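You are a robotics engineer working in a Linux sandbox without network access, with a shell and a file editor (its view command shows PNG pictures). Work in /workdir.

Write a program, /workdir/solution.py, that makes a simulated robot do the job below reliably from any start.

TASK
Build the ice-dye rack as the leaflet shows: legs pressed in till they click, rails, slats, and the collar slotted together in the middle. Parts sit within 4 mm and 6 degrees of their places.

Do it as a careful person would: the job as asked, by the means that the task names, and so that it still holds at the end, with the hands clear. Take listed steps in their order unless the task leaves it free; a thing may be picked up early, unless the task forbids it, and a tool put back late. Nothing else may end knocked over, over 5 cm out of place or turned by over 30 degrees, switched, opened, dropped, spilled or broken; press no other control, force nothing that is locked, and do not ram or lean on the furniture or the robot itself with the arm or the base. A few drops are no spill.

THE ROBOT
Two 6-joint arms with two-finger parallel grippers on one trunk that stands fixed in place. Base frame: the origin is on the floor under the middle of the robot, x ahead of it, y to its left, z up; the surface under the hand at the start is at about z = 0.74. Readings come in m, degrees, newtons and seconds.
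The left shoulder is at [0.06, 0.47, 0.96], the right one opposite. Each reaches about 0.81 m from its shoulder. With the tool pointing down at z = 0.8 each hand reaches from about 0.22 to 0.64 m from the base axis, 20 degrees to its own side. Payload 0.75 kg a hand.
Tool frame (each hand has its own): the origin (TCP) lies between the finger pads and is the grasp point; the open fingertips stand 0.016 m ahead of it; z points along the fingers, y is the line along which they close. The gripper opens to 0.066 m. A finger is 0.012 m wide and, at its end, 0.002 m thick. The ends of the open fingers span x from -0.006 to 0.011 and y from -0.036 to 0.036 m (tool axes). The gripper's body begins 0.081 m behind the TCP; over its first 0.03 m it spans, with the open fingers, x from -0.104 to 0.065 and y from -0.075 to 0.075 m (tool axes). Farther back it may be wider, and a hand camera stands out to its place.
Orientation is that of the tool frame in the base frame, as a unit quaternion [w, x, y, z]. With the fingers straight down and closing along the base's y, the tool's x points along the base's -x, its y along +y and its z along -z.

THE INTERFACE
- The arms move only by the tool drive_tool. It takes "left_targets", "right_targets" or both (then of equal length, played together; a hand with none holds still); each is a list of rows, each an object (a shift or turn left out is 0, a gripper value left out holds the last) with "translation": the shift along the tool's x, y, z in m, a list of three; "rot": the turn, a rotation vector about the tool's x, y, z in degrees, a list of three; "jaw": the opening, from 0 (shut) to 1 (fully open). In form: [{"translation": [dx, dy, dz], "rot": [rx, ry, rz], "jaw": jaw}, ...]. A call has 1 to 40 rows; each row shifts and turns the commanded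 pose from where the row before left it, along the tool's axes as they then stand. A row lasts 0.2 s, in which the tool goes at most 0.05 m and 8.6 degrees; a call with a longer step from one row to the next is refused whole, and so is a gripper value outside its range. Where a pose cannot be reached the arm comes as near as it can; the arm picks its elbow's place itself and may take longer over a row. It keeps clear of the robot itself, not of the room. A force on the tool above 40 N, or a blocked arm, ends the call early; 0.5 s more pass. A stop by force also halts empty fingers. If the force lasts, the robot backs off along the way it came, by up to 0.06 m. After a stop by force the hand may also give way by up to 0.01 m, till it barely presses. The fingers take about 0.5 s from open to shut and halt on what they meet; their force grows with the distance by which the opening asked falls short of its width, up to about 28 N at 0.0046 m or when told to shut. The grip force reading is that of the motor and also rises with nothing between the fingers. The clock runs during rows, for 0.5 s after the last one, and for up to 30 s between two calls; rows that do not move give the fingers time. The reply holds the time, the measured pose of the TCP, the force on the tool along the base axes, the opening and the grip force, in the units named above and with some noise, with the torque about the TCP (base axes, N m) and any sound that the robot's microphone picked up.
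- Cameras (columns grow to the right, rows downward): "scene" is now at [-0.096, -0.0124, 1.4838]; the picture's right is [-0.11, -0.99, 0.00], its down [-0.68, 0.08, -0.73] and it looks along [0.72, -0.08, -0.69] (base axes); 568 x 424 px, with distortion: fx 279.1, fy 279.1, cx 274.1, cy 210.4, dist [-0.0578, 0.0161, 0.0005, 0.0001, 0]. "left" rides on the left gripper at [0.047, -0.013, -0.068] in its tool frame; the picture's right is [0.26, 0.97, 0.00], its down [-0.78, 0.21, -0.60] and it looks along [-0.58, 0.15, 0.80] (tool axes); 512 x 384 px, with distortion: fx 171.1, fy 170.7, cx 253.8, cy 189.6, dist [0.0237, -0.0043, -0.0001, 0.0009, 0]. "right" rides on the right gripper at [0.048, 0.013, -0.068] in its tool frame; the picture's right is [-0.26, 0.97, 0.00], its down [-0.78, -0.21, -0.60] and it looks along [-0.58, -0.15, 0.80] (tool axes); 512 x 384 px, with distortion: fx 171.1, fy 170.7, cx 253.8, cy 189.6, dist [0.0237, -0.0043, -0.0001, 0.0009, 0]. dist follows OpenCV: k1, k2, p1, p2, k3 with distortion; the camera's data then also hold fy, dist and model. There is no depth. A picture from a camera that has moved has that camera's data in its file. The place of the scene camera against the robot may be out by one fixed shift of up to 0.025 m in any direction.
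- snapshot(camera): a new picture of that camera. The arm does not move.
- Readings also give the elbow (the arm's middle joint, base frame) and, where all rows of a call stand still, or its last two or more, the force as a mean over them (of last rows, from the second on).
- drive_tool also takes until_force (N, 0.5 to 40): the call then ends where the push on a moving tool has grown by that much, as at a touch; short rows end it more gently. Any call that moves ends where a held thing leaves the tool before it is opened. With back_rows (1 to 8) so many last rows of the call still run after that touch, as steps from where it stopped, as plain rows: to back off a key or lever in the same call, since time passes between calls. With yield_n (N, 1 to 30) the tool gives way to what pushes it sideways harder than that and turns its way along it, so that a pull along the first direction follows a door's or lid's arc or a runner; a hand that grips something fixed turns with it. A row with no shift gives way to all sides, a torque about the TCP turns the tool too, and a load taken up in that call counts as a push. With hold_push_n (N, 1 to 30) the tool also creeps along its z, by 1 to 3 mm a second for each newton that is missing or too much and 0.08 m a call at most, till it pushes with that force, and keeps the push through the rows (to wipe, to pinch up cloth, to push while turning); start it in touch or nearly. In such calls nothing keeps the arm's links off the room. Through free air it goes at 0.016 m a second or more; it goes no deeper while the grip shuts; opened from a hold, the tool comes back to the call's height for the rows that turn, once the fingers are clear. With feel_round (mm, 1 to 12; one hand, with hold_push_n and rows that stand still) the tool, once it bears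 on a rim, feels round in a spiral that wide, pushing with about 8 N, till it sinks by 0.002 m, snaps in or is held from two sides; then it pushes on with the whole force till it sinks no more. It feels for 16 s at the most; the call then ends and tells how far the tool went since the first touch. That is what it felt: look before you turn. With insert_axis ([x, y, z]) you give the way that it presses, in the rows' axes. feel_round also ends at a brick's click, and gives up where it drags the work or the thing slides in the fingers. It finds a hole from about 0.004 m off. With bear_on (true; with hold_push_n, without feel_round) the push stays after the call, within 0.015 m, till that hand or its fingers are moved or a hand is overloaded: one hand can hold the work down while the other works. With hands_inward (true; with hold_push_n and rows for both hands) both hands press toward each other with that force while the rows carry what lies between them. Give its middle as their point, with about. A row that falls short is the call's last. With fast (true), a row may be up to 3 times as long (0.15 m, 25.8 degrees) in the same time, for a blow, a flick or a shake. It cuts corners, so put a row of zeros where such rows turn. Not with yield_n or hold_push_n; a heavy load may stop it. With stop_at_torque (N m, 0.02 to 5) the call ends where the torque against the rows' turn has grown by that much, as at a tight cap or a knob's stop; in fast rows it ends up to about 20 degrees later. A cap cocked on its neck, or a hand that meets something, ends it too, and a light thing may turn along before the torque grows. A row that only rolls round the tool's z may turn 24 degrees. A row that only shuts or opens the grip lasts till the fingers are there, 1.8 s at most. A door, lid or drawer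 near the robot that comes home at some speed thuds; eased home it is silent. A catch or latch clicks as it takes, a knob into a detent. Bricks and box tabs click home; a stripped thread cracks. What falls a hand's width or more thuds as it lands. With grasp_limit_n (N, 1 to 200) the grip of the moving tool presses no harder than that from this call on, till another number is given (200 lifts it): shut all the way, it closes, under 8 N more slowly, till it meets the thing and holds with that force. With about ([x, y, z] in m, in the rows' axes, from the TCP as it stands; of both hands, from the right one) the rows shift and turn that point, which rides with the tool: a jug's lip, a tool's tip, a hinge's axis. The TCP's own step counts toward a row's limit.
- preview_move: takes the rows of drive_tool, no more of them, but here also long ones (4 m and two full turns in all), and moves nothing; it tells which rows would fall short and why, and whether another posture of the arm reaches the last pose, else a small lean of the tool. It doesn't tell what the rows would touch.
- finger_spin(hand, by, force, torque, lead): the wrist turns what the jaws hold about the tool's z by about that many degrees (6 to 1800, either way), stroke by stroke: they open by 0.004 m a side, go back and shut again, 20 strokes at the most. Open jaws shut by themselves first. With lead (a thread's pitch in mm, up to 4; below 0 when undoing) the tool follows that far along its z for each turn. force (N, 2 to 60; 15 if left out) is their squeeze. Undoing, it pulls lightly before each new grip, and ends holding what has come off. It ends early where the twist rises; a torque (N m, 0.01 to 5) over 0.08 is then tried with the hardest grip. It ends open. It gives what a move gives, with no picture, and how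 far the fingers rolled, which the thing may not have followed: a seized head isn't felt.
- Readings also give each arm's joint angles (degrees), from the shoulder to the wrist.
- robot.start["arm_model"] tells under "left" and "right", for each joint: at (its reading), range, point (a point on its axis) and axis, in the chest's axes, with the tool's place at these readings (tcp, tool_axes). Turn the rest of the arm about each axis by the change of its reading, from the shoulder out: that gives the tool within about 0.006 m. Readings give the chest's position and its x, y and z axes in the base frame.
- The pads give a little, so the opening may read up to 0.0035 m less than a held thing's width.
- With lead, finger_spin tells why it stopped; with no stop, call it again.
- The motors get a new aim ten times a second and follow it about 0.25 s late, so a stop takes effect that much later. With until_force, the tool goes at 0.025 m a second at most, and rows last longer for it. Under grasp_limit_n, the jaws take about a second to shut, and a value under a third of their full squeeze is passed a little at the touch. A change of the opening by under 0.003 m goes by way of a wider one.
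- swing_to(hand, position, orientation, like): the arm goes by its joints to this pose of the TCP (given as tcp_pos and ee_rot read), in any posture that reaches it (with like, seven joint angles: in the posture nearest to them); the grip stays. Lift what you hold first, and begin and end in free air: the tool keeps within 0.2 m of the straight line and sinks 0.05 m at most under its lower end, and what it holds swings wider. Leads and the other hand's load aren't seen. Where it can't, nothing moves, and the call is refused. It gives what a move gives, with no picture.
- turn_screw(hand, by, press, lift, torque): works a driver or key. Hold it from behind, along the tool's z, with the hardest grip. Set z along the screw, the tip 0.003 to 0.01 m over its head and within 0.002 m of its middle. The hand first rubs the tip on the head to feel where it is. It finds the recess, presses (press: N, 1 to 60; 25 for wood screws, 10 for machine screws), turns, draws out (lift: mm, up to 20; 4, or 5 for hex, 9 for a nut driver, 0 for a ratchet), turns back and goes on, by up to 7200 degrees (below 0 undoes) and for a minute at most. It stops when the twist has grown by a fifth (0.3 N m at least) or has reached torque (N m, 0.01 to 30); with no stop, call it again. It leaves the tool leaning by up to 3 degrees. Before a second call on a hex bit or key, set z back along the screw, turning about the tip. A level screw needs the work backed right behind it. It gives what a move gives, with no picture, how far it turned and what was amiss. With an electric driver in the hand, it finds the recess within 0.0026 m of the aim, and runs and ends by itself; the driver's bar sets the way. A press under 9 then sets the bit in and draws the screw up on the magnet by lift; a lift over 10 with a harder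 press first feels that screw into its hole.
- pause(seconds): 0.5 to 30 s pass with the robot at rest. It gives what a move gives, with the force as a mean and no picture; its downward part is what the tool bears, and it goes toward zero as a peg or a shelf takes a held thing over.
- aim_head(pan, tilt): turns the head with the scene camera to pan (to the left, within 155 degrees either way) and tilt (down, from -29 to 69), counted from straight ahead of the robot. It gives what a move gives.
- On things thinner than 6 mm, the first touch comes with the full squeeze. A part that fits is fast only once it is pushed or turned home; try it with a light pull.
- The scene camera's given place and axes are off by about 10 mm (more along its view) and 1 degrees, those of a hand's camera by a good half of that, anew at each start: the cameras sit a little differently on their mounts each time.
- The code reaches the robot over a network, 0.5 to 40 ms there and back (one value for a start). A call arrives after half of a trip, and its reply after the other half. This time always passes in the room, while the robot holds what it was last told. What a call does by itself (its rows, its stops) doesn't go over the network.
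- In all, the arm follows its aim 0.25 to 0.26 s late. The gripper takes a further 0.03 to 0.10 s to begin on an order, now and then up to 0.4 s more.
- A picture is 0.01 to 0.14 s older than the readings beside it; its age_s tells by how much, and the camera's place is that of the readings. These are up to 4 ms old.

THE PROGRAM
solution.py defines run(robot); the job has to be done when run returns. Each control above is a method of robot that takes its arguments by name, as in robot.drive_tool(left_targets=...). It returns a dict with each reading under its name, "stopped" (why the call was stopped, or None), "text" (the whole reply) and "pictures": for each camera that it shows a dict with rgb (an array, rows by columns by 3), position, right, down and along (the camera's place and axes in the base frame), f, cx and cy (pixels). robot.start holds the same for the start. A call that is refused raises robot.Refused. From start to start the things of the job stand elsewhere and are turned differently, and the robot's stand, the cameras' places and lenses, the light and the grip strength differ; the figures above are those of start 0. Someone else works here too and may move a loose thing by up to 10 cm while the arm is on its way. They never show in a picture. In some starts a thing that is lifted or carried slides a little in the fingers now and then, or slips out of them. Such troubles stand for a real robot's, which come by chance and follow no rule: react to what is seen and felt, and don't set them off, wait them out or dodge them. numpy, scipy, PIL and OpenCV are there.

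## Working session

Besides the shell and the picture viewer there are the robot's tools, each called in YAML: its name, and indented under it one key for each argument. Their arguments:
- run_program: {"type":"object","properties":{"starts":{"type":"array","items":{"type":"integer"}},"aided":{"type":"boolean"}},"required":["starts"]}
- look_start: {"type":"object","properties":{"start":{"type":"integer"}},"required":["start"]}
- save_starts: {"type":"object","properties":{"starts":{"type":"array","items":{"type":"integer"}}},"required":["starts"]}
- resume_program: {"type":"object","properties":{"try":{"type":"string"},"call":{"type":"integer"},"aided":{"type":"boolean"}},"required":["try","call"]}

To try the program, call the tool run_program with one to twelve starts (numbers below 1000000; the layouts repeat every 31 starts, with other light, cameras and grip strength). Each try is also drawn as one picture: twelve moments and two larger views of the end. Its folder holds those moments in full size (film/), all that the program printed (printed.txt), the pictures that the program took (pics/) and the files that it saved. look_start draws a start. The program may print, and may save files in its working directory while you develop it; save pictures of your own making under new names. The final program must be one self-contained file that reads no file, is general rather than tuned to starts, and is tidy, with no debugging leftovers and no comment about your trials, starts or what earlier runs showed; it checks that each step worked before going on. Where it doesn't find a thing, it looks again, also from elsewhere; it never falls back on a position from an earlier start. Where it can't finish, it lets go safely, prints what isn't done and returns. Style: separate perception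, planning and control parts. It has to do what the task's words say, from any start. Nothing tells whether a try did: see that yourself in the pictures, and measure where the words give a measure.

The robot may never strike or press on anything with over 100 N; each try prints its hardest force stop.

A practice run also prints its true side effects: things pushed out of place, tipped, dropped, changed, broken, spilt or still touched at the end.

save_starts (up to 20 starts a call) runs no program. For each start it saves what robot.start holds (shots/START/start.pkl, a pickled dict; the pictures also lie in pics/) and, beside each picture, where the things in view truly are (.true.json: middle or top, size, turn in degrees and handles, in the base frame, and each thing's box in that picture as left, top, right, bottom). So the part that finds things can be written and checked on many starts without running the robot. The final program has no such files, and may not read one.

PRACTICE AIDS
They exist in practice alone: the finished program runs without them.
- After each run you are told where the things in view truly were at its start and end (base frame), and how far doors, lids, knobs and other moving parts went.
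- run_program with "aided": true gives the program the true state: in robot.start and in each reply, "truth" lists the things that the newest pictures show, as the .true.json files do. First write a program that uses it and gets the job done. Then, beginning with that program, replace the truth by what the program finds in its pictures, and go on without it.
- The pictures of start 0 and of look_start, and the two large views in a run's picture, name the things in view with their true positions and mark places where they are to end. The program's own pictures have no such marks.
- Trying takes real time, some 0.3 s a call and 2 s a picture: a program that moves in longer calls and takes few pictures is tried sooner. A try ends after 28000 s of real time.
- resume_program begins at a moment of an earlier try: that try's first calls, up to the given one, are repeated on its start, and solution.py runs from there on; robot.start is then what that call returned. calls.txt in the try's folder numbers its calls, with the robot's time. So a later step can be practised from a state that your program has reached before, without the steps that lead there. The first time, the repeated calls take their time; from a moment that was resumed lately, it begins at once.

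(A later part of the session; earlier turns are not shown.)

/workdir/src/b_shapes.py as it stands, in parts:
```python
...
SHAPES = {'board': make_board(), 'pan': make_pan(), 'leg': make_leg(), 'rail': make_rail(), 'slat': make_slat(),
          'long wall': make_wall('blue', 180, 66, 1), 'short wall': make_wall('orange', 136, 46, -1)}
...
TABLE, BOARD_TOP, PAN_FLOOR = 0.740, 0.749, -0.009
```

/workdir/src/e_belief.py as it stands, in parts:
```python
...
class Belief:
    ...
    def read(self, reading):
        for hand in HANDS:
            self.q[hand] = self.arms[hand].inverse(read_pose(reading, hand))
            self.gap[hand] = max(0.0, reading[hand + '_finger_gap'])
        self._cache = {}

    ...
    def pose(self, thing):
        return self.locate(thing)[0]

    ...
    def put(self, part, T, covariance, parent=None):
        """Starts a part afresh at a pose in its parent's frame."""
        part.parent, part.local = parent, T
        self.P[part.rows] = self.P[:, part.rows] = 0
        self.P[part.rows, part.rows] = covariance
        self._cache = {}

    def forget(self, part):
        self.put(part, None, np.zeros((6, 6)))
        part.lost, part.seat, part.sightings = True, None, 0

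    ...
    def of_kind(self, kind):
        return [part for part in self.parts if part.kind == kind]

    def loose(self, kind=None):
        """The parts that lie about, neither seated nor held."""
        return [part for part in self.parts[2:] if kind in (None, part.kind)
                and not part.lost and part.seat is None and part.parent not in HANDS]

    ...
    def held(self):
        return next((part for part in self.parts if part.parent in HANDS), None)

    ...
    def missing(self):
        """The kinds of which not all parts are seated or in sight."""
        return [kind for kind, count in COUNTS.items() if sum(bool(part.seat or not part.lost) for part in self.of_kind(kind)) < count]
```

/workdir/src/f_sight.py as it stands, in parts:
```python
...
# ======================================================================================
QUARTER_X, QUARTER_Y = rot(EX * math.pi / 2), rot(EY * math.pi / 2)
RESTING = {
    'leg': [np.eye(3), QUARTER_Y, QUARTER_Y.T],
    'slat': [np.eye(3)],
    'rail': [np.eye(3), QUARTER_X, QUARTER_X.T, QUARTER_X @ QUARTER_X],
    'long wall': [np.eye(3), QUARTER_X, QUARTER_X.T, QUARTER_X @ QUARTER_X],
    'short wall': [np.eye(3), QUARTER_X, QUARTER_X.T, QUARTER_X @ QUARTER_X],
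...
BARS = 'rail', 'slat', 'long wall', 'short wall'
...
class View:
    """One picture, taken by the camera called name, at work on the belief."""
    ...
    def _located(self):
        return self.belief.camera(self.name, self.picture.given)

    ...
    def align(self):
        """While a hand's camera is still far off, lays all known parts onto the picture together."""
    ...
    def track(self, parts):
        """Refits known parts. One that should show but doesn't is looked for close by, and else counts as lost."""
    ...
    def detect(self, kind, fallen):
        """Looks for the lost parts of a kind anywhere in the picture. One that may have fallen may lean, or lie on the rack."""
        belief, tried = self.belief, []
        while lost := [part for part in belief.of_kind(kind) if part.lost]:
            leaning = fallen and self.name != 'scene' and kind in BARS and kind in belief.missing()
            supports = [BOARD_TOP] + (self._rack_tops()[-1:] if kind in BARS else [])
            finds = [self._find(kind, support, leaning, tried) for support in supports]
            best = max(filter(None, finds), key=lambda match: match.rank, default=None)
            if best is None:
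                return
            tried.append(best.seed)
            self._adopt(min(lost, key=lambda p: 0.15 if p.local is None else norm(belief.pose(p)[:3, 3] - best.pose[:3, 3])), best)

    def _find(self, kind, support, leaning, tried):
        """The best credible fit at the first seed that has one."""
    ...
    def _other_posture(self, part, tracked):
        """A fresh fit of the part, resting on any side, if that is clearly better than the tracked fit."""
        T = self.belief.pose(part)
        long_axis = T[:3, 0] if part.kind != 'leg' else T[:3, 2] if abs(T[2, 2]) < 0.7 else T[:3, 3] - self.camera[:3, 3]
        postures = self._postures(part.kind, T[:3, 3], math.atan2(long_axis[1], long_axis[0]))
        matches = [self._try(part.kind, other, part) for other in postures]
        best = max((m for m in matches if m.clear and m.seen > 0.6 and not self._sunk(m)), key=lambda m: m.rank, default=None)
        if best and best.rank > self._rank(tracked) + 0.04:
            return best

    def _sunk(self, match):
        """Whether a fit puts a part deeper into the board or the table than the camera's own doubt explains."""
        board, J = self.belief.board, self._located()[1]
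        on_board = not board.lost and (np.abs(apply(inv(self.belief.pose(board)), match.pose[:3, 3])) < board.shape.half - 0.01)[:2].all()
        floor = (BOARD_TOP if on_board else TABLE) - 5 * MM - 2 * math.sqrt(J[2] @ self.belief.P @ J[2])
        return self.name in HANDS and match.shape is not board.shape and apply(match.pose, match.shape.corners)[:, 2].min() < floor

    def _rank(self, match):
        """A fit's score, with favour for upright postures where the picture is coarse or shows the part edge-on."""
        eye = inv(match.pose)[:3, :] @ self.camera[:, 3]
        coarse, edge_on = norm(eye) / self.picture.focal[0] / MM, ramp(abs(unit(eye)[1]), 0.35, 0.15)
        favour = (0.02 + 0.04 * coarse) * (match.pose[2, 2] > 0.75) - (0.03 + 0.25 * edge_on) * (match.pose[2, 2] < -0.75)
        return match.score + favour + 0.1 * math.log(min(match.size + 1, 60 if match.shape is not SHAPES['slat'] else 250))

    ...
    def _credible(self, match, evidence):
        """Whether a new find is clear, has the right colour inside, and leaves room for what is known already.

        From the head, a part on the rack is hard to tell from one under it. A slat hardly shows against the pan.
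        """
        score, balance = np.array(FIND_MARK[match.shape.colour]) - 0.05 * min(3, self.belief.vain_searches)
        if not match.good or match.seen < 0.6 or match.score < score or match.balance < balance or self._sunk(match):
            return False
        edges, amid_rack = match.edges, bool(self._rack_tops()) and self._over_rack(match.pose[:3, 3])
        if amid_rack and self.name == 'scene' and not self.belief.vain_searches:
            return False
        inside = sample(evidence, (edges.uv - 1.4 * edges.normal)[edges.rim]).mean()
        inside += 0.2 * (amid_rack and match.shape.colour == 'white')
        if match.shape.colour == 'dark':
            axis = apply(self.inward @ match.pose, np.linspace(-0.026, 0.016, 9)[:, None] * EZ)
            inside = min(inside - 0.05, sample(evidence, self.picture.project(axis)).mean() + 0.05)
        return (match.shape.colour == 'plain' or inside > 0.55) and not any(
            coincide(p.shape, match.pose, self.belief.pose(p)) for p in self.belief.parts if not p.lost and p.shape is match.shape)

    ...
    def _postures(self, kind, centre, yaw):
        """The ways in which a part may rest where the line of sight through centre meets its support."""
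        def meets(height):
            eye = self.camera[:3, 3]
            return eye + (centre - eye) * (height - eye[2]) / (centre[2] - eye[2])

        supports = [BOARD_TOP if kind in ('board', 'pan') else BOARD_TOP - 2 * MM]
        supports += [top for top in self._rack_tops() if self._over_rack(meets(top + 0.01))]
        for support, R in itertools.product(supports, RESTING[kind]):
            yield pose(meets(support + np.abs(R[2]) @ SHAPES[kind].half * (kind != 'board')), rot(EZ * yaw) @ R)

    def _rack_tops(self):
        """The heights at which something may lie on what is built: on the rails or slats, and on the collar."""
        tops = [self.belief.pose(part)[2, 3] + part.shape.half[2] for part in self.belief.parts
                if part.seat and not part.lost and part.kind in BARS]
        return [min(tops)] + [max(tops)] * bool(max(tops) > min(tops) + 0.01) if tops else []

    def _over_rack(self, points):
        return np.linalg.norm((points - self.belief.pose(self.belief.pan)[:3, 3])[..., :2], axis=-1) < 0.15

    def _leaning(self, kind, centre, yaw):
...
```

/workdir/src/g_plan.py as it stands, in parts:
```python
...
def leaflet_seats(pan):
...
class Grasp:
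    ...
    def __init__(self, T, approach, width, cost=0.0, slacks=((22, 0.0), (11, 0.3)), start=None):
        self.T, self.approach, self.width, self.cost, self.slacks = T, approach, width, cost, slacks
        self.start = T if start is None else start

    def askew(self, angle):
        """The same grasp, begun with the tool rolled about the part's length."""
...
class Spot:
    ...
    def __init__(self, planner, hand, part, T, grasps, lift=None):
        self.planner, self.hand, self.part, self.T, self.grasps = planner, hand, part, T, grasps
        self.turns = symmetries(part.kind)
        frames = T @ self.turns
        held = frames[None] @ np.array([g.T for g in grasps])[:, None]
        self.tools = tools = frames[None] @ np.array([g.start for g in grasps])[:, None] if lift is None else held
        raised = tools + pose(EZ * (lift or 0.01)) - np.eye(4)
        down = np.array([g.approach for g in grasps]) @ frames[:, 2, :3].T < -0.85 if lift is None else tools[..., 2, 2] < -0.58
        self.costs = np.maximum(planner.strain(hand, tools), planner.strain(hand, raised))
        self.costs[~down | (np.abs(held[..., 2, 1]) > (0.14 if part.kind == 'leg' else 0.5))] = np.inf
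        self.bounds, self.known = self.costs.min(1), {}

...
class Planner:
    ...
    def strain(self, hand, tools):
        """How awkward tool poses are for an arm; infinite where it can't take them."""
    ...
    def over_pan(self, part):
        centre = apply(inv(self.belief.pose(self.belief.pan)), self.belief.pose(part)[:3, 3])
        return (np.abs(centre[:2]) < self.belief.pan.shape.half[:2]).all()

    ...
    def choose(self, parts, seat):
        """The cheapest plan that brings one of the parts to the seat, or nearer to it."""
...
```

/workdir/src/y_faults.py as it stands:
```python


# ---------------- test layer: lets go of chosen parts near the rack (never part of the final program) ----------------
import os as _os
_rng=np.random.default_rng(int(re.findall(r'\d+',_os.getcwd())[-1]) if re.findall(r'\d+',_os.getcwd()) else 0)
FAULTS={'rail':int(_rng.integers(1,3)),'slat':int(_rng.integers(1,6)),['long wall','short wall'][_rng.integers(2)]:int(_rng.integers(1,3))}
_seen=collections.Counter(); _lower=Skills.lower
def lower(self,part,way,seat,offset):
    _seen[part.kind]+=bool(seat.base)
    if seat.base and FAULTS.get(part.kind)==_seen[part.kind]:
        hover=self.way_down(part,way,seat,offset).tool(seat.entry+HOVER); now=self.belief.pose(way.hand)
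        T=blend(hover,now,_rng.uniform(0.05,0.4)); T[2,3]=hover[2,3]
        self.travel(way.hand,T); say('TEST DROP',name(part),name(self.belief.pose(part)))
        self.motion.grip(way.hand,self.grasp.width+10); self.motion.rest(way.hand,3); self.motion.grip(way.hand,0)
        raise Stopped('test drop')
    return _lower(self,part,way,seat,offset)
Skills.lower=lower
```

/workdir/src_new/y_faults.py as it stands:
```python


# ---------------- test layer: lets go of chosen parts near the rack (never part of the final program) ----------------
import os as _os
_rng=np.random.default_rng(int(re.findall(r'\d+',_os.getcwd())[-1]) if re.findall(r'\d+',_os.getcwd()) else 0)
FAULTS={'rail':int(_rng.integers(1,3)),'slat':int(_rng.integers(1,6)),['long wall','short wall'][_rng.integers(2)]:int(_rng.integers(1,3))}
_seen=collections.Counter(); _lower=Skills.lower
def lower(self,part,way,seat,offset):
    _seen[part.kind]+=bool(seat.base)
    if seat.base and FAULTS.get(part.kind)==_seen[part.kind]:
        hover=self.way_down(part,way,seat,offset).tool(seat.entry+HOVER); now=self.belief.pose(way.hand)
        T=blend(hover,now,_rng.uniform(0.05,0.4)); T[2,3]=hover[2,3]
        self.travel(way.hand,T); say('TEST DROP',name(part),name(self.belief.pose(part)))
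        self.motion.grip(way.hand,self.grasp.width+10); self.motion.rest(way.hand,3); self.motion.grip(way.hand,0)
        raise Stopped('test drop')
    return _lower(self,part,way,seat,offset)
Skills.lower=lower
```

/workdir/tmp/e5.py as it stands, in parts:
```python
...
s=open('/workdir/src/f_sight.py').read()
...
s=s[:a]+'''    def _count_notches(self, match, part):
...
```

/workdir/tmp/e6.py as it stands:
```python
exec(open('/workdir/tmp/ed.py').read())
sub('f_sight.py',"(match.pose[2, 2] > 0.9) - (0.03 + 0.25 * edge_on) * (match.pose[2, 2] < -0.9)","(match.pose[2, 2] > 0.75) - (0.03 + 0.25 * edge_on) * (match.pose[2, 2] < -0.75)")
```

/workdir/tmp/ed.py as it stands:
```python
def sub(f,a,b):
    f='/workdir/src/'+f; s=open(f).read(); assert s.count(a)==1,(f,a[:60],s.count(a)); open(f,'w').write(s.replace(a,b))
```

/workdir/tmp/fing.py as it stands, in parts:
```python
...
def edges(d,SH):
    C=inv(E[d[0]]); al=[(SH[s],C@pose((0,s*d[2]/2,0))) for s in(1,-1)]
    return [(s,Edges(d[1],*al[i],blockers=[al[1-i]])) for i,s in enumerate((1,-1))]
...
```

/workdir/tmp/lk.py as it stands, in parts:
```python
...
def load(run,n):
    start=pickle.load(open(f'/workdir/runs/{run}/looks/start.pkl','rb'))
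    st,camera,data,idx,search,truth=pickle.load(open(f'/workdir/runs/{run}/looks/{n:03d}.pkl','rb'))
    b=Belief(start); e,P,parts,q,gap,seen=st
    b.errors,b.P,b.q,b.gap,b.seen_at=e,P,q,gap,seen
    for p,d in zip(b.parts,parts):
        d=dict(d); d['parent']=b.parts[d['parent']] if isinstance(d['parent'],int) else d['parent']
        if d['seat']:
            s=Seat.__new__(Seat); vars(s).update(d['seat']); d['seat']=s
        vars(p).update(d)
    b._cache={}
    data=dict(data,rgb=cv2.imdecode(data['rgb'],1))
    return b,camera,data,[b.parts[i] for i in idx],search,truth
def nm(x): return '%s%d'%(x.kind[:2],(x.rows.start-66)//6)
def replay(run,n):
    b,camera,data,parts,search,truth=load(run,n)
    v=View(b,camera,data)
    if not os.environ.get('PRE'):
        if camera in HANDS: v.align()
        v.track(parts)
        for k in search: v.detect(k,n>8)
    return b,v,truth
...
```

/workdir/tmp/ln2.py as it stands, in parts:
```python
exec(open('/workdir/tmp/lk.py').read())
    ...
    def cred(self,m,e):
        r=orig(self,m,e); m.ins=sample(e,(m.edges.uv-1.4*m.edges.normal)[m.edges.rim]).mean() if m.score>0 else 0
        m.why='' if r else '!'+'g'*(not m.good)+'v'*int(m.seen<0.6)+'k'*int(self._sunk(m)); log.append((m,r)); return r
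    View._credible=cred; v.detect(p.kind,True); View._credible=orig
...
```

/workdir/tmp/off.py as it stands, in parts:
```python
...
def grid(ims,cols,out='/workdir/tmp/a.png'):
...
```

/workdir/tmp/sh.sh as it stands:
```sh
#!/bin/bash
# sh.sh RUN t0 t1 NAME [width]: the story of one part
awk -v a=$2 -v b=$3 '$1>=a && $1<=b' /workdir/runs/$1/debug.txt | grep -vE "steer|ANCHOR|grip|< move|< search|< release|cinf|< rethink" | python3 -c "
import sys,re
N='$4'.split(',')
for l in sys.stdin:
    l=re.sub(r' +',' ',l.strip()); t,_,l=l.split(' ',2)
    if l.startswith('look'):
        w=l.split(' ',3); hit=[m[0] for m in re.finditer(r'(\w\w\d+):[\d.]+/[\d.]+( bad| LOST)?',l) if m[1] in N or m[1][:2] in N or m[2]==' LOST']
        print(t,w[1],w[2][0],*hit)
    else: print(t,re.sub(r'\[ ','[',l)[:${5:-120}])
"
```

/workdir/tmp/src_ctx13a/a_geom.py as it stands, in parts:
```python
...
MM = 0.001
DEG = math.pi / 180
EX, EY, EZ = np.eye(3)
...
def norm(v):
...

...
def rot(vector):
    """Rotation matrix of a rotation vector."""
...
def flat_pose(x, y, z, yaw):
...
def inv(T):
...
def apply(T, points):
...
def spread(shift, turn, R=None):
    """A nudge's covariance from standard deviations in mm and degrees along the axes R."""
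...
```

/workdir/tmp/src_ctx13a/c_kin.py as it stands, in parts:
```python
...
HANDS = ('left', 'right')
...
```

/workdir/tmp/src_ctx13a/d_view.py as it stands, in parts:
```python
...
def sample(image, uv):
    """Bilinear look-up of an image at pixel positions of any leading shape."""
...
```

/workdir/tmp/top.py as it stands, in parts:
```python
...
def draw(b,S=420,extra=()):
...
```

```bash
cd /workdir; cat > tmp/fd.py <<'EOF'
# fd.py RUN NAME N...: forget NAME, detect, draw the adopted parts
exec(open('/workdir/tmp/lk.py').read())
run,nme=sys.argv[1:3]; ims=[]
for n in map(int,sys.argv[3:]):
    b,camera,data,parts,search,truth=load(run,n)
    p=next(x for x in b.parts if nm(x)==nme); b.forget(p)
    v=View(b,camera,data)
    if camera in HANDS: v.align()
    v.track(b.parts); was=[q for q in b.parts if q.lost]; v.detect(p.kind,True); it=[]
    for q in was:
        if not q.lost:
            m=v.matches[q]; it.append((m.edges.uv,(0,0,255))); T=inv(b.pose(b.pan))@b.pose(q)
            print(n,nm(q),T[:3,3]*1000,'ax',T[:3,0],'up',T[:3,2],'%.2f b%.2f v%.2f size%.0f sup%.0f sur%.1f'%(m.score,m.balance,m.seen,m.size,m.support,m.surprise))
    ims.append(draw(v.picture,it,flip=camera!='scene',scale=1))
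grid(ims,int(os.environ.get('C',2)))
EOF
timeout 300 python3 tmp/fd.py 036_start764 sl10 95 96 98 99
```

```text
95 sl10 [66.04  0.39 84.24] ax [-0.18  0.98  0.  ] up [-0.18 -0.04  0.98] 0.92 b0.94 v0.64 size115 sup56 sur3.4
96 sl10 [-152.71 -115.65   10.87] ax [-0.06  1.   -0.05] up [0.22 0.06 0.97] 0.98 b1.00 v0.78 size180 sup86 sur5.5
98 sl10 [114.79  42.59  38.82] ax [-0.27  0.96  0.08] up [-0.31 -0.17  0.94] 0.93 b0.96 v0.79 size96 sup43 sur4.8
99 sl10 [-152.74 -114.99   10.53] ax [-0.06  1.   -0.05] up [0.21 0.06 0.97] 0.98 b1.00 v0.79 size183 sup86 sur5.4
```

View /workdir/tmp/a.png

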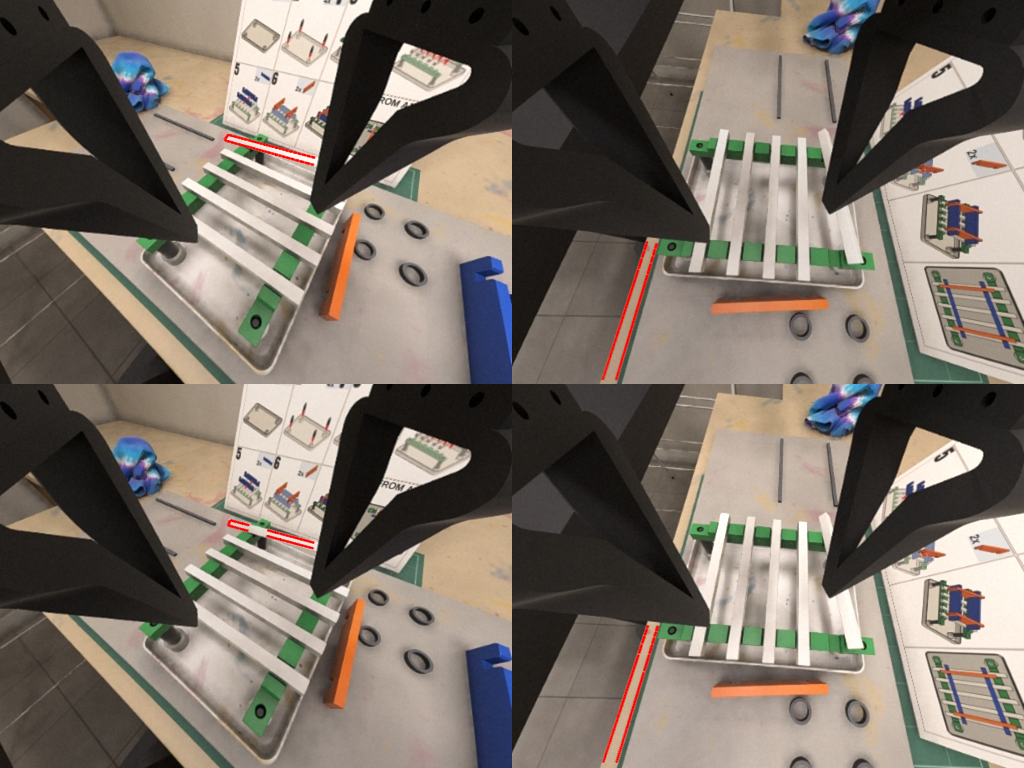

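```bash
cd /workdir; cat > tmp/e1.py <<'EOF'
exec(open('/workdir/tmp/ed.py').read())
sub('f_sight.py','''        if amid_rack and self.name == 'scene' and not self.belief.vain_searches:
            return False
''','''        endless = match.shape.colour == 'white' and match.pose[:3, 0] @ match.information[:3, :3] @ match.pose[:3, 0] < (5 * MM) ** -2
        if endless or (amid_rack and self.name == 'scene' and not self.belief.vain_searches):
            return False
''')
sub('f_sight.py','''        From the head, a part on the rack is hard to tell from one under it. A slat hardly shows against the pan.
''','''        From the head, a part on the rack is hard to tell from one under it. A slat hardly shows against the pan,
        and without an end in view any pale stripe would pass for one.
''')
sub('f_sight.py','''        for support, R in itertools.product(supports, RESTING[kind]):
            yield pose(meets(support + np.abs(R[2]) @ SHAPES[kind].half * (kind != 'board')), rot(EZ * yaw) @ R)
''','''        rests = list(itertools.product(supports, RESTING[kind]))
        rests += [(top - 6 * MM, ON_CORNER) for top in supports[1:2] if kind == 'slat']
        for support, R in rests:
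            yield pose(meets(support + np.abs(R[2]) @ SHAPES[kind].half * (kind != 'board')), rot(EZ * yaw) @ R)
''')
sub('f_sight.py','''QUARTER_X, QUARTER_Y = rot(EX * math.pi / 2), rot(EY * math.pi / 2)''','''QUARTER_X, QUARTER_Y, ON_CORNER = rot(EX * math.pi / 2), rot(EY * math.pi / 2), rot(EX * math.pi / 4)''')
sub('f_sight.py','''(match.pose[2, 2] > 0.75) -''','''(match.pose[2, 2] > 0.75 or match.shape is SHAPES['slat']) -''')
sub('g_plan.py','''        self.start = T if start is None else start
''','''        self.start = T if start is None else start
        self.heading = self.start[:3, :3] @ T[:3, :3].T @ approach
''')
sub('g_plan.py','''        down = np.array([g.approach for g in grasps]) @ frames[:, 2, :3].T < -0.85 if lift is None else tools[..., 2, 2] < -0.58
        self.costs = np.maximum(planner.strain(hand, tools), planner.strain(hand, raised))
        self.costs[~down | (np.abs(held[..., 2, 1]) > (0.14 if part.kind == 'leg' else 0.5))] = np.inf
''','''        headings = np.array([(g.approach, g.heading) for g in grasps]) @ frames[:, 2, :3].T
        down = headings.min(1) < -0.85 if lift is None else tools[..., 2, 2] < -0.58
        level = np.minimum(np.abs(held[..., 2, 1]), np.abs(tools[..., 2, 1])) < (0.14 if part.kind == 'leg' else 0.5)
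        self.costs = np.where(down & level, np.maximum(planner.strain(hand, tools), planner.strain(hand, raised)), np.inf)
''')
EOF
python3 tmp/e1.py; timeout 300 python3 tmp/fd.py 036_start764 sl10 95 96 98 99; timeout 300 python3 tmp/fd.py 036_start753 sl13 66 67 68 97
cat > tmp/rg.py <<'EOF'
# survey regression: replays looks 1..7 and compares the found counts with the log's
exec(open('/workdir/tmp/lk.py').read())
for r in sorted(sum((glob.glob('/workdir/runs/'+a) for a in sys.argv[1:]),[])):
    run=os.path.basename(r); out=[]
    for n in range(1,8):
        b,v,_=replay(run,n); b2=load(run,n+1)[0]
        c=[collections.Counter(p.kind for p in x.parts if not p.lost) for x in (b,b2)]
        d=max([min([norm(b.pose(p)[:3,3]-b2.pose(q)[:3,3]) for q in b2.parts if q.kind==p.kind and not q.lost],default=0) for p in b.parts if not p.lost])
        out.append('%d%s%s/%.0f'%(sum(c[0].values()),''.join('+'+k[:2] for k in (c[0]-c[1]).elements()),''.join('-'+k[:2] for k in (c[1]-c[0]).elements()),d*1000))
    print(run,*out)
EOF
timeout 550 python3 tmp/rg.py '035*'
```

```text
95 sl10 [65.9   0.35 84.33] ax [-0.18  0.98  0.  ] up [-0.18 -0.04  0.98] 0.93 b0.95 v0.64 size115 sup56 sur3.4
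96 sl10 [-152.71 -115.65   10.87] ax [-0.06  1.   -0.05] up [0.22 0.06 0.97] 0.98 b1.00 v0.78 size180 sup86 sur5.5
98 sl10 [115.1   42.13  39.22] ax [-0.29  0.95  0.1 ] up [-0.38 -0.21  0.9 ] 0.92 b0.95 v0.77 size96 sup44 sur4.6
99 sl10 [-152.74 -114.99   10.53] ax [-0.06  1.   -0.05] up [0.21 0.06 0.97] 0.98 b1.00 v0.79 size183 sup86 sur5.4
66 sl13 [-42.87   7.61  76.87] ax [ 0.21 -0.98  0.  ] up [-0.03 -0.    1.  ] 0.92 b0.93 v1.00 size234 sup98 sur1.8
67 sl13 [-39.37   5.87  81.51] ax [ 0.22 -0.98 -0.04] up [-0.58 -0.16  0.8 ] 0.97 b0.98 v0.83 size203 sup83 sur2.9
67 sl15 [-77.64 193.02  10.91] ax [ 1.    0.04 -0.05] up [ 0.06 -0.27  0.96] 0.98 b1.00 v0.62 size147 sup69 sur6.0
035_start713 17/35 17/0 17/0 17/0 17/0 17/0 17/0
035_start715 17/1 17/0 17/0 17/0 17/0 17/0 17/0
035_start718 16/2 17/0 17/0 17/0 17/0 17/0 17/0
035_start724 17/34 17/0 17/0 17/0 17/0 17/0 17/0
035_start725 17/0 17/0 17/0 17/0 17/0 17/1 17/0
035_start728 16/0 17/0 17/0 17/0 17/0 17/0 17/0
035_start730 17/33 17/0 16/0 16/0 16/0 16/0 16/0
035_start734 17/1 17/0 17/0 17/0 17/0 17/0 17/0
035_start736 15/1 17/0 17/0 17/0 17/0 17/0 17/0
035_start737 17/0 17/2 17/0 17/0 17/0 17/0 17/0
```

```bash
cd /workdir; cat > tmp/e1.py <<'EOF'
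exec(open('/workdir/tmp/ed.py').read())
sub('f_sight.py','''        endless = match.shape.colour == 'white' and match.pose[:3, 0] @ match.information[:3, :3] @ match.pose[:3, 0] < (5 * MM) ** -2
        if endless or (amid_rack and self.name == 'scene' and not self.belief.vain_searches):
            return False
        inside = sample(evidence, (edges.uv - 1.4 * edges.normal)[edges.rim]).mean()
        inside += 0.2 * (amid_rack and match.shape.colour == 'white')
''','''        if amid_rack and self.name == 'scene' and not self.belief.vain_searches:
            return False
        inside = sample(evidence, (edges.uv - 1.4 * edges.normal)[edges.rim]).mean()
        if match.shape.colour == 'white':
            shows_end = match.pose[:3, 0] @ match.information[:3, :3] @ match.pose[:3, 0] > (5 * MM) ** -2
            inside = (inside + 0.2 * amid_rack) * (shows_end and match.surprise < 4.5)
''')
sub('f_sight.py','''        and without an end in view any pale stripe would pass for one.''','''        and any pale stripe would pass for one if it needed neither an end nor a support.''')
EOF
python3 tmp/e1.py; timeout 300 python3 tmp/fd.py 036_start764 sl10 95 96 98 99; timeout 300 python3 tmp/fd.py 036_start753 sl13 66 67 68 97
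cat > tmp/t2.py <<'EOF'
exec(open('/workdir/tmp/lk.py').read())
for run in sys.argv[1:]:
    b,v,truth=replay(run,1); b2=load(run,2)[0]; b3=load(run,9)[0]
    def rel(b,p): return apply(inv(b.pose(b.board)),b.pose(p)[:3,3])*1000
    for p in b.parts:
        if not p.lost:
            e=[min([rel(x,q)-rel(b,p) for q in x.parts if q.kind==p.kind and not q.lost],key=norm) for x in (b2,b3)]
            if norm(e[0])>5: print(run,nm(p),'old-new',e[0],'later-new',e[1])
EOF
timeout 200 python3 tmp/t2.py 035_start713 035_start724 035_start730
```

```text
95 sl10 [65.9   0.35 84.33] ax [-0.18  0.98  0.  ] up [-0.18 -0.04  0.98] 0.93 b0.95 v0.64 size115 sup56 sur3.4
96 sl10 [-136.69 -108.11   39.66] ax [-0.08  1.   -0.06] up [0.27 0.08 0.96] 0.98 b1.00 v0.71 size165 sup78 sur4.1
98 sl10 [66.33  0.45 84.06] ax [-0.2   0.98  0.01] up [-0.17 -0.05  0.98] 0.94 b0.97 v0.63 size114 sup57 sur3.2
99 sl10 [-136.86 -105.63   38.99] ax [-0.08  1.   -0.06] up [0.27 0.08 0.96] 0.98 b1.00 v0.72 size167 sup78 sur4.0
66 sl13 [-42.87   7.61  76.87] ax [ 0.21 -0.98  0.  ] up [-0.03 -0.    1.  ] 0.92 b0.93 v1.00 size234 sup98 sur1.8
67 sl13 [-39.36   5.89  81.5 ] ax [ 0.22 -0.98 -0.04] up [-0.58 -0.16  0.8 ] 0.97 b0.98 v0.83 size203 sup83 sur2.9
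035_start713 sh7 old-new [ 4.25 -3.91 -1.61] later-new [ 4.76 -1.92 -1.88]
035_start713 le19 old-new [-24.84  -5.38  23.37] later-new [-23.69  -5.55  25.1 ]
035_start724 le17 old-new [-22.37  10.85  23.2 ] later-new [-21.63  12.    24.08]
035_start730 le20 old-new [ 22.93  -5.45 -23.04] later-new [0.31 1.16 2.3 ]
```

```bash
cd /workdir; cat > tmp/e1.py <<'EOF'
exec(open('/workdir/tmp/ed.py').read())
sub('f_sight.py','''    def _sunk(self, match):
        """Whether a fit puts a part deeper into the board or the table than the camera's own doubt explains."""
        board, J = self.belief.board, self._located()[1]
        on_board = not board.lost and (np.abs(apply(inv(self.belief.pose(board)), match.pose[:3, 3])) < board.shape.half - 0.01)[:2].all()
        floor = (BOARD_TOP if on_board else TABLE) - 5 * MM - 2 * math.sqrt(J[2] @ self.belief.P @ J[2])
        return self.name in HANDS and match.shape is not board.shape and apply(match.pose, match.shape.corners)[:, 2].min() < floor
''','''    def _rests(self, match):
        """Whether a fit has a part neither sunk nor afloat, by more than the camera's own doubt explains."""
        belief, board, J = self.belief, self.belief.board, self._located()[1]
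        if self.name == 'scene' or match.shape is board.shape:
            return True
        on_board = not board.lost and (np.abs(apply(inv(belief.pose(board)), match.pose[:3, 3])) < board.shape.half - 0.01)[:2].all()
        gap = apply(match.pose, match.shape.corners)[:, 2].min() - (BOARD_TOP if on_board else TABLE)
        slack = 5 * MM + 2 * math.sqrt(J[2] @ belief.P @ J[2])
        return gap > -slack and (gap < 0.022 + slack or self._over_rack(match.pose[:3, 3]))
''')
sub('f_sight.py','''and not self._sunk(m))''','''and self._rests(m))''')
sub('f_sight.py','''or self._sunk(match):''','''or not self._rests(match):''')
sub('f_sight.py','''        return np.linalg.norm((points - self.belief.pose(self.belief.pan)[:3, 3])[..., :2], axis=-1) < 0.15
''','''        pan = self.belief.pan
        return pan.local is not None and np.linalg.norm((points - self.belief.pose(pan)[:3, 3])[..., :2], axis=-1) < 0.15
''')
EOF
python3 tmp/e1.py; sed -i 's/int(self._sunk(m))/int(not self._rests(m))/' tmp/ln2.py tmp/ln.py; timeout 300 python3 tmp/fd.py 036_start764 sl10 95 96 98 99;  grep -n "TEST DROP" runs/036_start756/debug.txt; tmp/sh.sh 036_start756 330 700 sl | cut -c1-150 | head -50
```

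```text
95 sl10 [65.9   0.35 84.33] ax [-0.18  0.98  0.  ] up [-0.18 -0.04  0.98] 0.93 b0.95 v0.64 size115 sup56 sur3.4
98 sl10 [66.33  0.45 84.06] ax [-0.2   0.98  0.01] up [-0.17 -0.05  0.98] 0.94 b0.97 v0.63 size114 sup57 sur3.2
251: 269.9   37     TEST DROP ra2 [365.4  17.6 878.3]
368: 427.5   56     TEST DROP sl12 [469.9  -4.1 881.3]
337.7 DESCENDED True h -0.2 beside 0.7 []
337.7 < lower = True
337.7 > release ra2 r[site [-2.5 0. 8.2] lean -15 open 40 c0.0] seat(rail 0 68)
342.4 52 r
342.4 ACCEPT? ra2 [0.3 0.1 -0. ] 0.3 mm 0.5 deg
342.4 > review 4
344.8 53 r
350.6 54 l sl12:0.97/0.5 sl13:0.98/1.0
350.6 > move plan c3.1 sl13 l[site [-46.3 0. 14.9] lean -30 open 34 c0.1] HANDOVER -> r[site [29.7 0. 12.9] lean 30 open 34 c0
350.6 > take sl13 l[site [-46.3 0. 14.9] lean -30 open 34 c0.1]
354.2 55 l sl13:0.98/0.9 sl12:0.99/1.0 sl11:0.98/0.9
355.8 56 l sl13:0.90/1.0 sl12:0.98/0.7 sl11:0.98/0.6
360.4 < take = True
362.1 > deliver sl13 seat(slat -72 0)
362.1 > hand_over sl13 plan c2.5 sl13 l[site [-45.9 0. 15.2] lean -30 open 0 c0.0] HANDOVER -> r[site [29.7 0. 12.9] lean 30 o
368.1 57 l
368.1 > take sl13 r[site [29.7 0. 12.9] lean 30 open 32 c0.0]
372.4 58 r sl13:0.77/1.0
374.1 59 r sl13:0.72/0.9
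378.9 < take = True
384.2 > lower sl13 r[site [30. 0. 14.4] lean 30 open 34 c0.0] seat(slat -72 0) [0. 0. 0. -0. -0. 0.]
394.3 60 r
396.3 61 r
404.3 DESCENDED True h -0.4 beside 0.7 []
404.3 < lower = True
404.3 > release sl13 r[site [30. 0. 14.4] lean 30 open 34 c0.0] seat(slat -72 0)
408.6 62 r sl13:0.97/1.0
408.6 ACCEPT? sl13 [-0.1 -2. 0.2] 2.0 mm 0.3 deg
408.6 > move plan c2.3 sl12 l[site [-31.6 0. 14.4] lean -45 open 34 c0.6] -> l[site [-31.6 0. 14.4] lean -45 open 23 c1.1] sea
414.5 > take sl12 l[site [-31.6 0. 14.4] lean -45 open 34 c0.6]
417.4 63 l sl12:0.98/0.7 sl11:0.98/0.8 sl10:0.98/0.8
418.8 64 l sl12:0.95/0.9 sl11:0.98/0.7 sl10:0.98/0.6
423.4 < take = True
424.9 > deliver sl12 seat(slat -36 0)
424.9 > lower sl12 l[site [-32.5 0. 12.4] lean -45 open 23 c1.4] seat(slat -36 0) [-0. 0. 0. 0. -0. -0.]
427.5 TEST DROP sl12 [469.9 -4.1 881.3]
431.2 > recover
435.2 > search
438.2 65 l sl11:0.97/0.6 sl13:0.97/0.5
443.8 66 s sl10:0.95/1.0 sl11:0.95/1.0 sl13:0.96/1.0 sl14:0.96/1.0
447.6 67 l sl11:0.97/0.6 sl13:0.97/0.5 sl15:0.98/0.7
447.6 > review 4
455.0 68 r sl13:0.89/0.7 sl15:0.05/0.8 LOST
460.9 69 l sl13:0.98/0.7 sl15:0.97/0.7
460.9 > move plan c0.3 sl15 r[site [2. 0. 12.] lean 0 open 34 c0.0] -> r[site [2. 0. 12.] lean 0 open 23 c0.3] seat(slat -36 0
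464.3 > take sl15 r[site [2. 0. 12.] lean 0 open 34 c0.0]
467.5 70 r sl15:0.36/0.9 LOST sl13:0.98/0.7
467.5 < take = False
467.5 > search
469.6 71 r sl15:0.97/0.7
```

```bash
cd /workdir; python3 tmp/tr.py 036_start756 sl 67 67;  tmp/sh.sh 036_start756 467 2000 sl15,sl12 | cut -c1-110 | grep -v "^[0-9.]* [0-9]* [lrs]$" | head -40; S=1 C=3 timeout 100 python3 tmp/lk.py 036_start756 67 68 69 70 71 66 >/dev/null
```

```text
67 447.6 sl[-377.1  119.4    0. ] y1.0 t0 sl[-332.1  120.2    0. ] y1.0 t0 sl[-287.2  121.     0. ] y1.0 t0 sl[-36.5  30.4  50. ] y0.0 t36 sl[71.9  4.3 69. ] y1.0 t0
467.5 70 r sl15:0.36/0.9 LOST
467.5 < take = False
467.5 > search
469.6 71 r sl15:0.97/0.7
469.6 > review 4
472.6 72 r sl15:0.54/0.9 LOST
479.2 73 l sl15:0.73/0.8
479.2 > move plan c2.6 sl11 l[site [-31.6 0. 14.4] lean -45 open 34 c0.9] -> l[site [-31.6 0. 14.4] lean -45 o
479.2 > take sl11 l[site [-31.6 0. 14.4] lean -45 open 34 c0.9]
519.7 < take = True
521.2 > deliver sl11 seat(slat -36 0)
521.2 > lower sl11 l[site [-31.7 0. 14.1] lean -45 open 23 c1.1] seat(slat -36 0) [-0. -0. 0. -0. 0. -0.]
531.5 DESCENDED True h 0.0 beside 0.1 []
531.5 < lower = True
531.5 > release sl11 l[site [-31.7 0. 14.1] lean -45 open 23 c1.1] seat(slat -36 0)
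536.1 ACCEPT? sl11 [-0.1 0.3 -0.1] 0.4 mm 0.2 deg
536.1 > confirm sl13 seat(slat -72 0) 2
536.1 > inspect sl13 2
542.4 79 r sl15:0.81/0.3
545.4 > move plan c1.5 sl10 l[site [-41.7 0. 14. ] lean -15 open 34 c0.1] -> l[site [-41.7 0. 14. ] lean -15 o
578.5 > take sl10 l[site [-41.7 0. 14. ] lean -15 open 34 c0.1]
586.4 < take = True
588.1 > deliver sl10 seat(slat 0 0)
588.1 > lower sl10 l[site [-43.4 0. 12.6] lean -14 open 34 c1.5] seat(slat 0 0) [0. 0. 0. -0. 0. 0.]
593.4 84 l sl15:0.05/0.2 bad
599.6 DESCENDED True h 0.3 beside 0.8 []
599.6 < lower = True
599.6 > release sl10 l[site [-43.4 0. 12.6] lean -14 open 34 c1.5] seat(slat 0 0)
603.9 ACCEPT? sl10 [-0.3 -0.9 0. ] 0.9 mm 0.2 deg
603.9 > move plan c0.6 sl14 l[site [-21.7 0. 14. ] lean -15 open 34 c0.0] -> l[site [-21.7 0. 14. ] lean -15 o
603.9 > take sl14 l[site [-21.7 0. 14. ] lean -15 open 34 c0.0]
635.1 < take = True
636.8 > deliver sl14 seat(slat 36 0)
636.8 > lower sl14 l[site [-20.5 0. 14.1] lean -15 open 23 c0.4] seat(slat 36 0) [0. -0. 0. -0. -0. 0.]
647.4 DESCENDED True h 5.2 beside 1.4 []
647.4 < lower = True
647.4 > release sl14 l[site [-20.5 0. 14.1] lean -15 open 23 c0.4] seat(slat 36 0)
652.8 ACCEPT? sl14 [0.4 -0.4 0.1] 0.6 mm 0.8 deg
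652.8 > confirm sl14 seat(slat 36 0) 0.4
652.8 > inspect sl14 2
```

View /workdir/tmp/a.png

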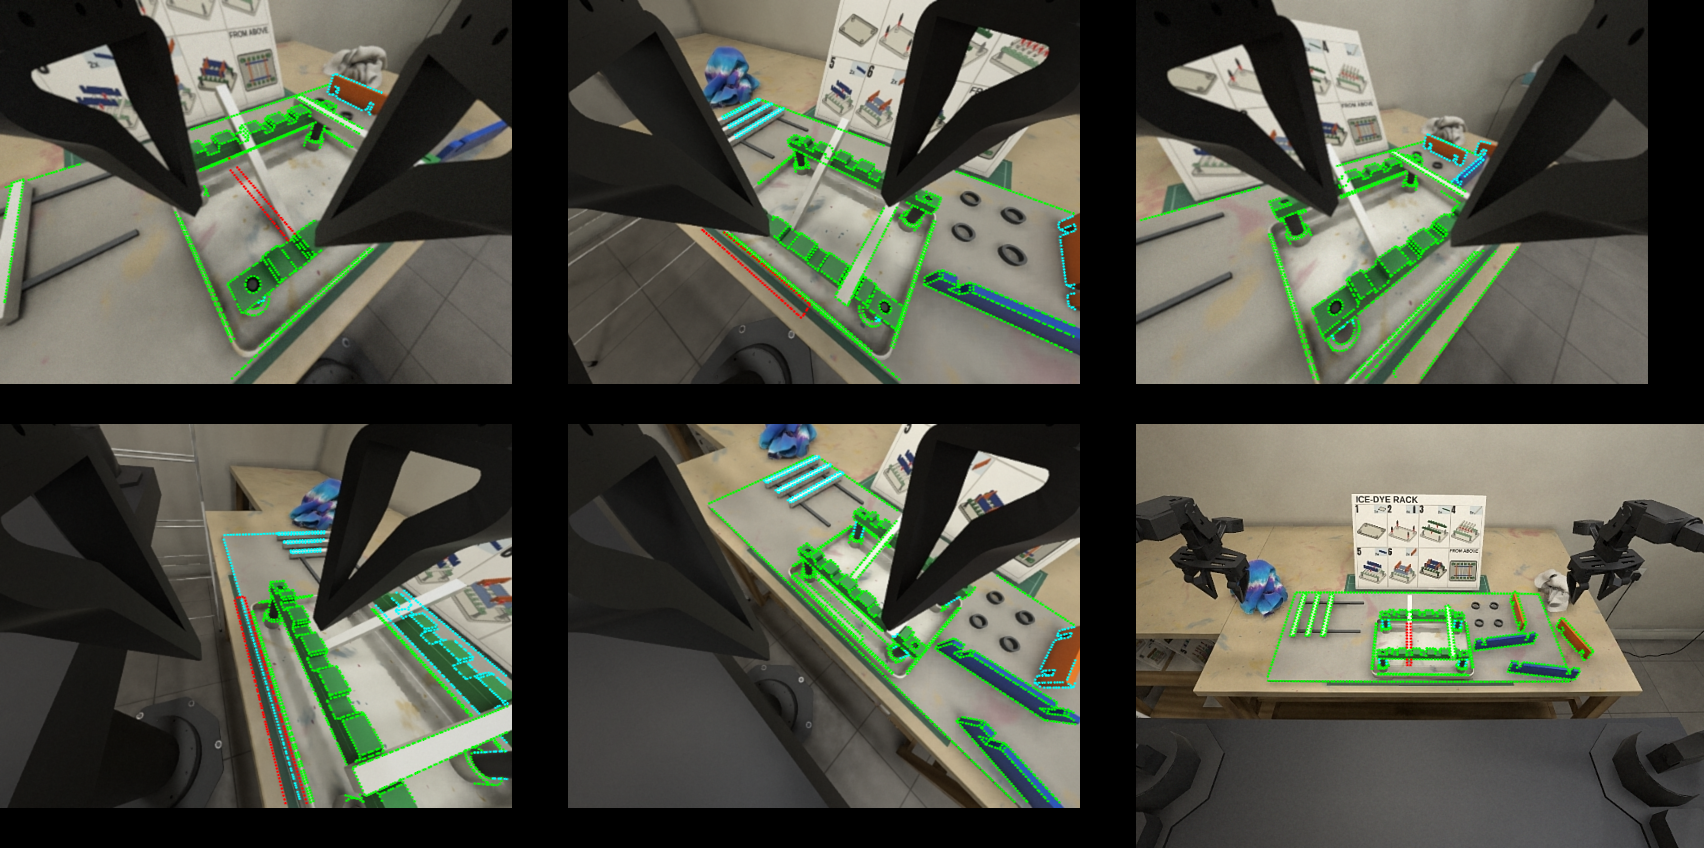

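```bash
cd /workdir; cat > tmp/e1.py <<'EOF'
exec(open('/workdir/tmp/ed.py').read())
sub('g_plan.py','''headings.min(1) < -0.85 if''','''headings.min(1) < -0.74 if''')
EOF
python3 tmp/e1.py; cat > tmp/t3.py <<'EOF'
exec(open('/workdir/tmp/lk.py').read())
def show(pl): 
    return 'none' if not pl.pick else 'c%.1f %s site %s askew %s open %.0f %s'%(pl.cost,pl.pick.hand,pl.pick.grasp.T[:3,3]*1000,pl.pick.grasp.start is not pl.pick.grasp.T,pl.pick.opening,'HANDOVER' if pl.taker else '')
def test(b,p,k):
    P=Planner(b); seats=[s for s in leaflet_seats(b.pan) if s.kind=='slat']
    t0=time.time(); pl=P.choose([p],seats[k]); print(apply(inv(b.pose(b.pan)),b.pose(p)[:3,3])*1000,b.pose(p)[:3,0],b.pose(p)[:3,2],show(pl),pl.seat is seats[k],'%.1fs'%(time.time()-t0))
b,v,_=replay('036_start756',73); p=next(x for x in b.parts if nm(x)=='sl15'); test(b,p,1)
b,v,_=replay('036_start764',96); p=next(x for x in b.parts if nm(x)=='sl10')
for q in b.of_kind('slat'):
    if not q.seat: b.forget(q)
b.put(p,b.pose(b.pan)@flat_pose(0.074,0.0177,0.0735,94*DEG)@pose(R=rot(EX*43*DEG)),spread(1,1)); p.lost=False; p.sightings=3; test(b,p,4)
EOF
timeout 300 python3 tmp/t3.py; for n in 65 67 68 69 70; do timeout 300 python3 tmp/fd.py 036_start756 sl12 $n; done;  python3 tmp/tr.py 036_start756 sl 73 73
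```

```text
[  4.39  81.24 -18.91] [ 0.06  0.98 -0.16] [-0.29  0.18  0.94] none False 6.8s
[74.  17.7 73.5] [-0.05  1.   -0.  ] [0.68 0.03 0.73] c3.4 right site [-26.27   0.    14.86] askew True open 34  True 0.0s
68 sl15 [ 38.56 -33.75  45.93] ax [-0.03 -0.76  0.64] up [0.01 0.64 0.77] 0.96 b0.98 v0.91 size160 sup81 sur1.0
70 sl12 [ 36.81 -31.39  48.06] ax [-0.01 -0.79  0.61] up [0.01 0.61 0.79] 0.98 b0.97 v0.85 size198 sup96 sur1.0
70 sl15 [-25.84 111.12  63.81] ax [1.   0.01 0.03] up [-0.02 -0.15  0.99] 0.91 b0.89 v0.80 size198 sup81 sur4.3
73 479.2 sl[-377.1  119.4    0. ] y1.0 t0 sl[-332.1  120.2    0. ] y1.0 t0 sl[-287.2  121.     0. ] y1.0 t0 sl[-36.5  30.4  50. ] y0.0 t36 sl[71.9  4.3 69. ] y1.0 t0
```

```bash
cd /workdir; cat > tmp/e1.py <<'EOF'
exec(open('/workdir/tmp/ed.py').read())
sub('f_sight.py','''            leaning = fallen and self.name != 'scene' and kind in BARS and kind in belief.missing()
            supports = [BOARD_TOP] + (self._rack_tops()[-1:] if kind in BARS else [])
            finds = [self._find(kind, support, leaning, tried) for support in supports]
''','''            astray = fallen and kind in BARS and kind in belief.missing()
            supports = [BOARD_TOP] + (self._rack_tops()[-1:] if astray else [])
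            finds = [self._find(kind, support, astray and self.name != 'scene', tried) for support in supports]
''')
EOF
python3 tmp/e1.py; sed -i '/^b,v,_=replay(.036_start756/,$d' tmp/t3.py; cat >> tmp/t3.py <<'EOF'
b,camera,data,parts,search,truth=load('036_start756',70)
for q in b.of_kind('slat'):
    if nm(q) in('sl12','sl15'): b.forget(q)
v=View(b,camera,data); v.align(); v.track(b.parts); v.detect('slat',True)
print([nm(q) for q in b.loose('slat')])
p=next(x for x in b.loose('slat') if Planner(b).over_pan(x)); test(b,p,1)
EOF
timeout 300 python3 tmp/t3.py
```

```text
['sl10', 'sl11', 'sl12', 'sl14']
[ 37.74 -33.5   46.94] [ 0.79 -0.02  0.61] [-0.61 -0.01  0.79] c1.5 right site [18.31  0.   14.04] askew False open 34  True 0.2s
```

```bash
cd /workdir; ./mk.sh src/z_debug.py; timeout 560 python3 tmp/mock.py 0.07 3 9 20 2>&1 | tail -8
```

```text
3 The rack is built.
   sim 719 s, cpu 8 s
9 The rack is built.
   sim 710 s, cpu 10 s
20 The rack is built.
   sim 606 s, cpu 21 s
```

```bash
cd /workdir; cp -r src tmp/src_ctx14a; ./mk.sh src/y_faults.py src/z_debug.py
```

```text
(no output)
```

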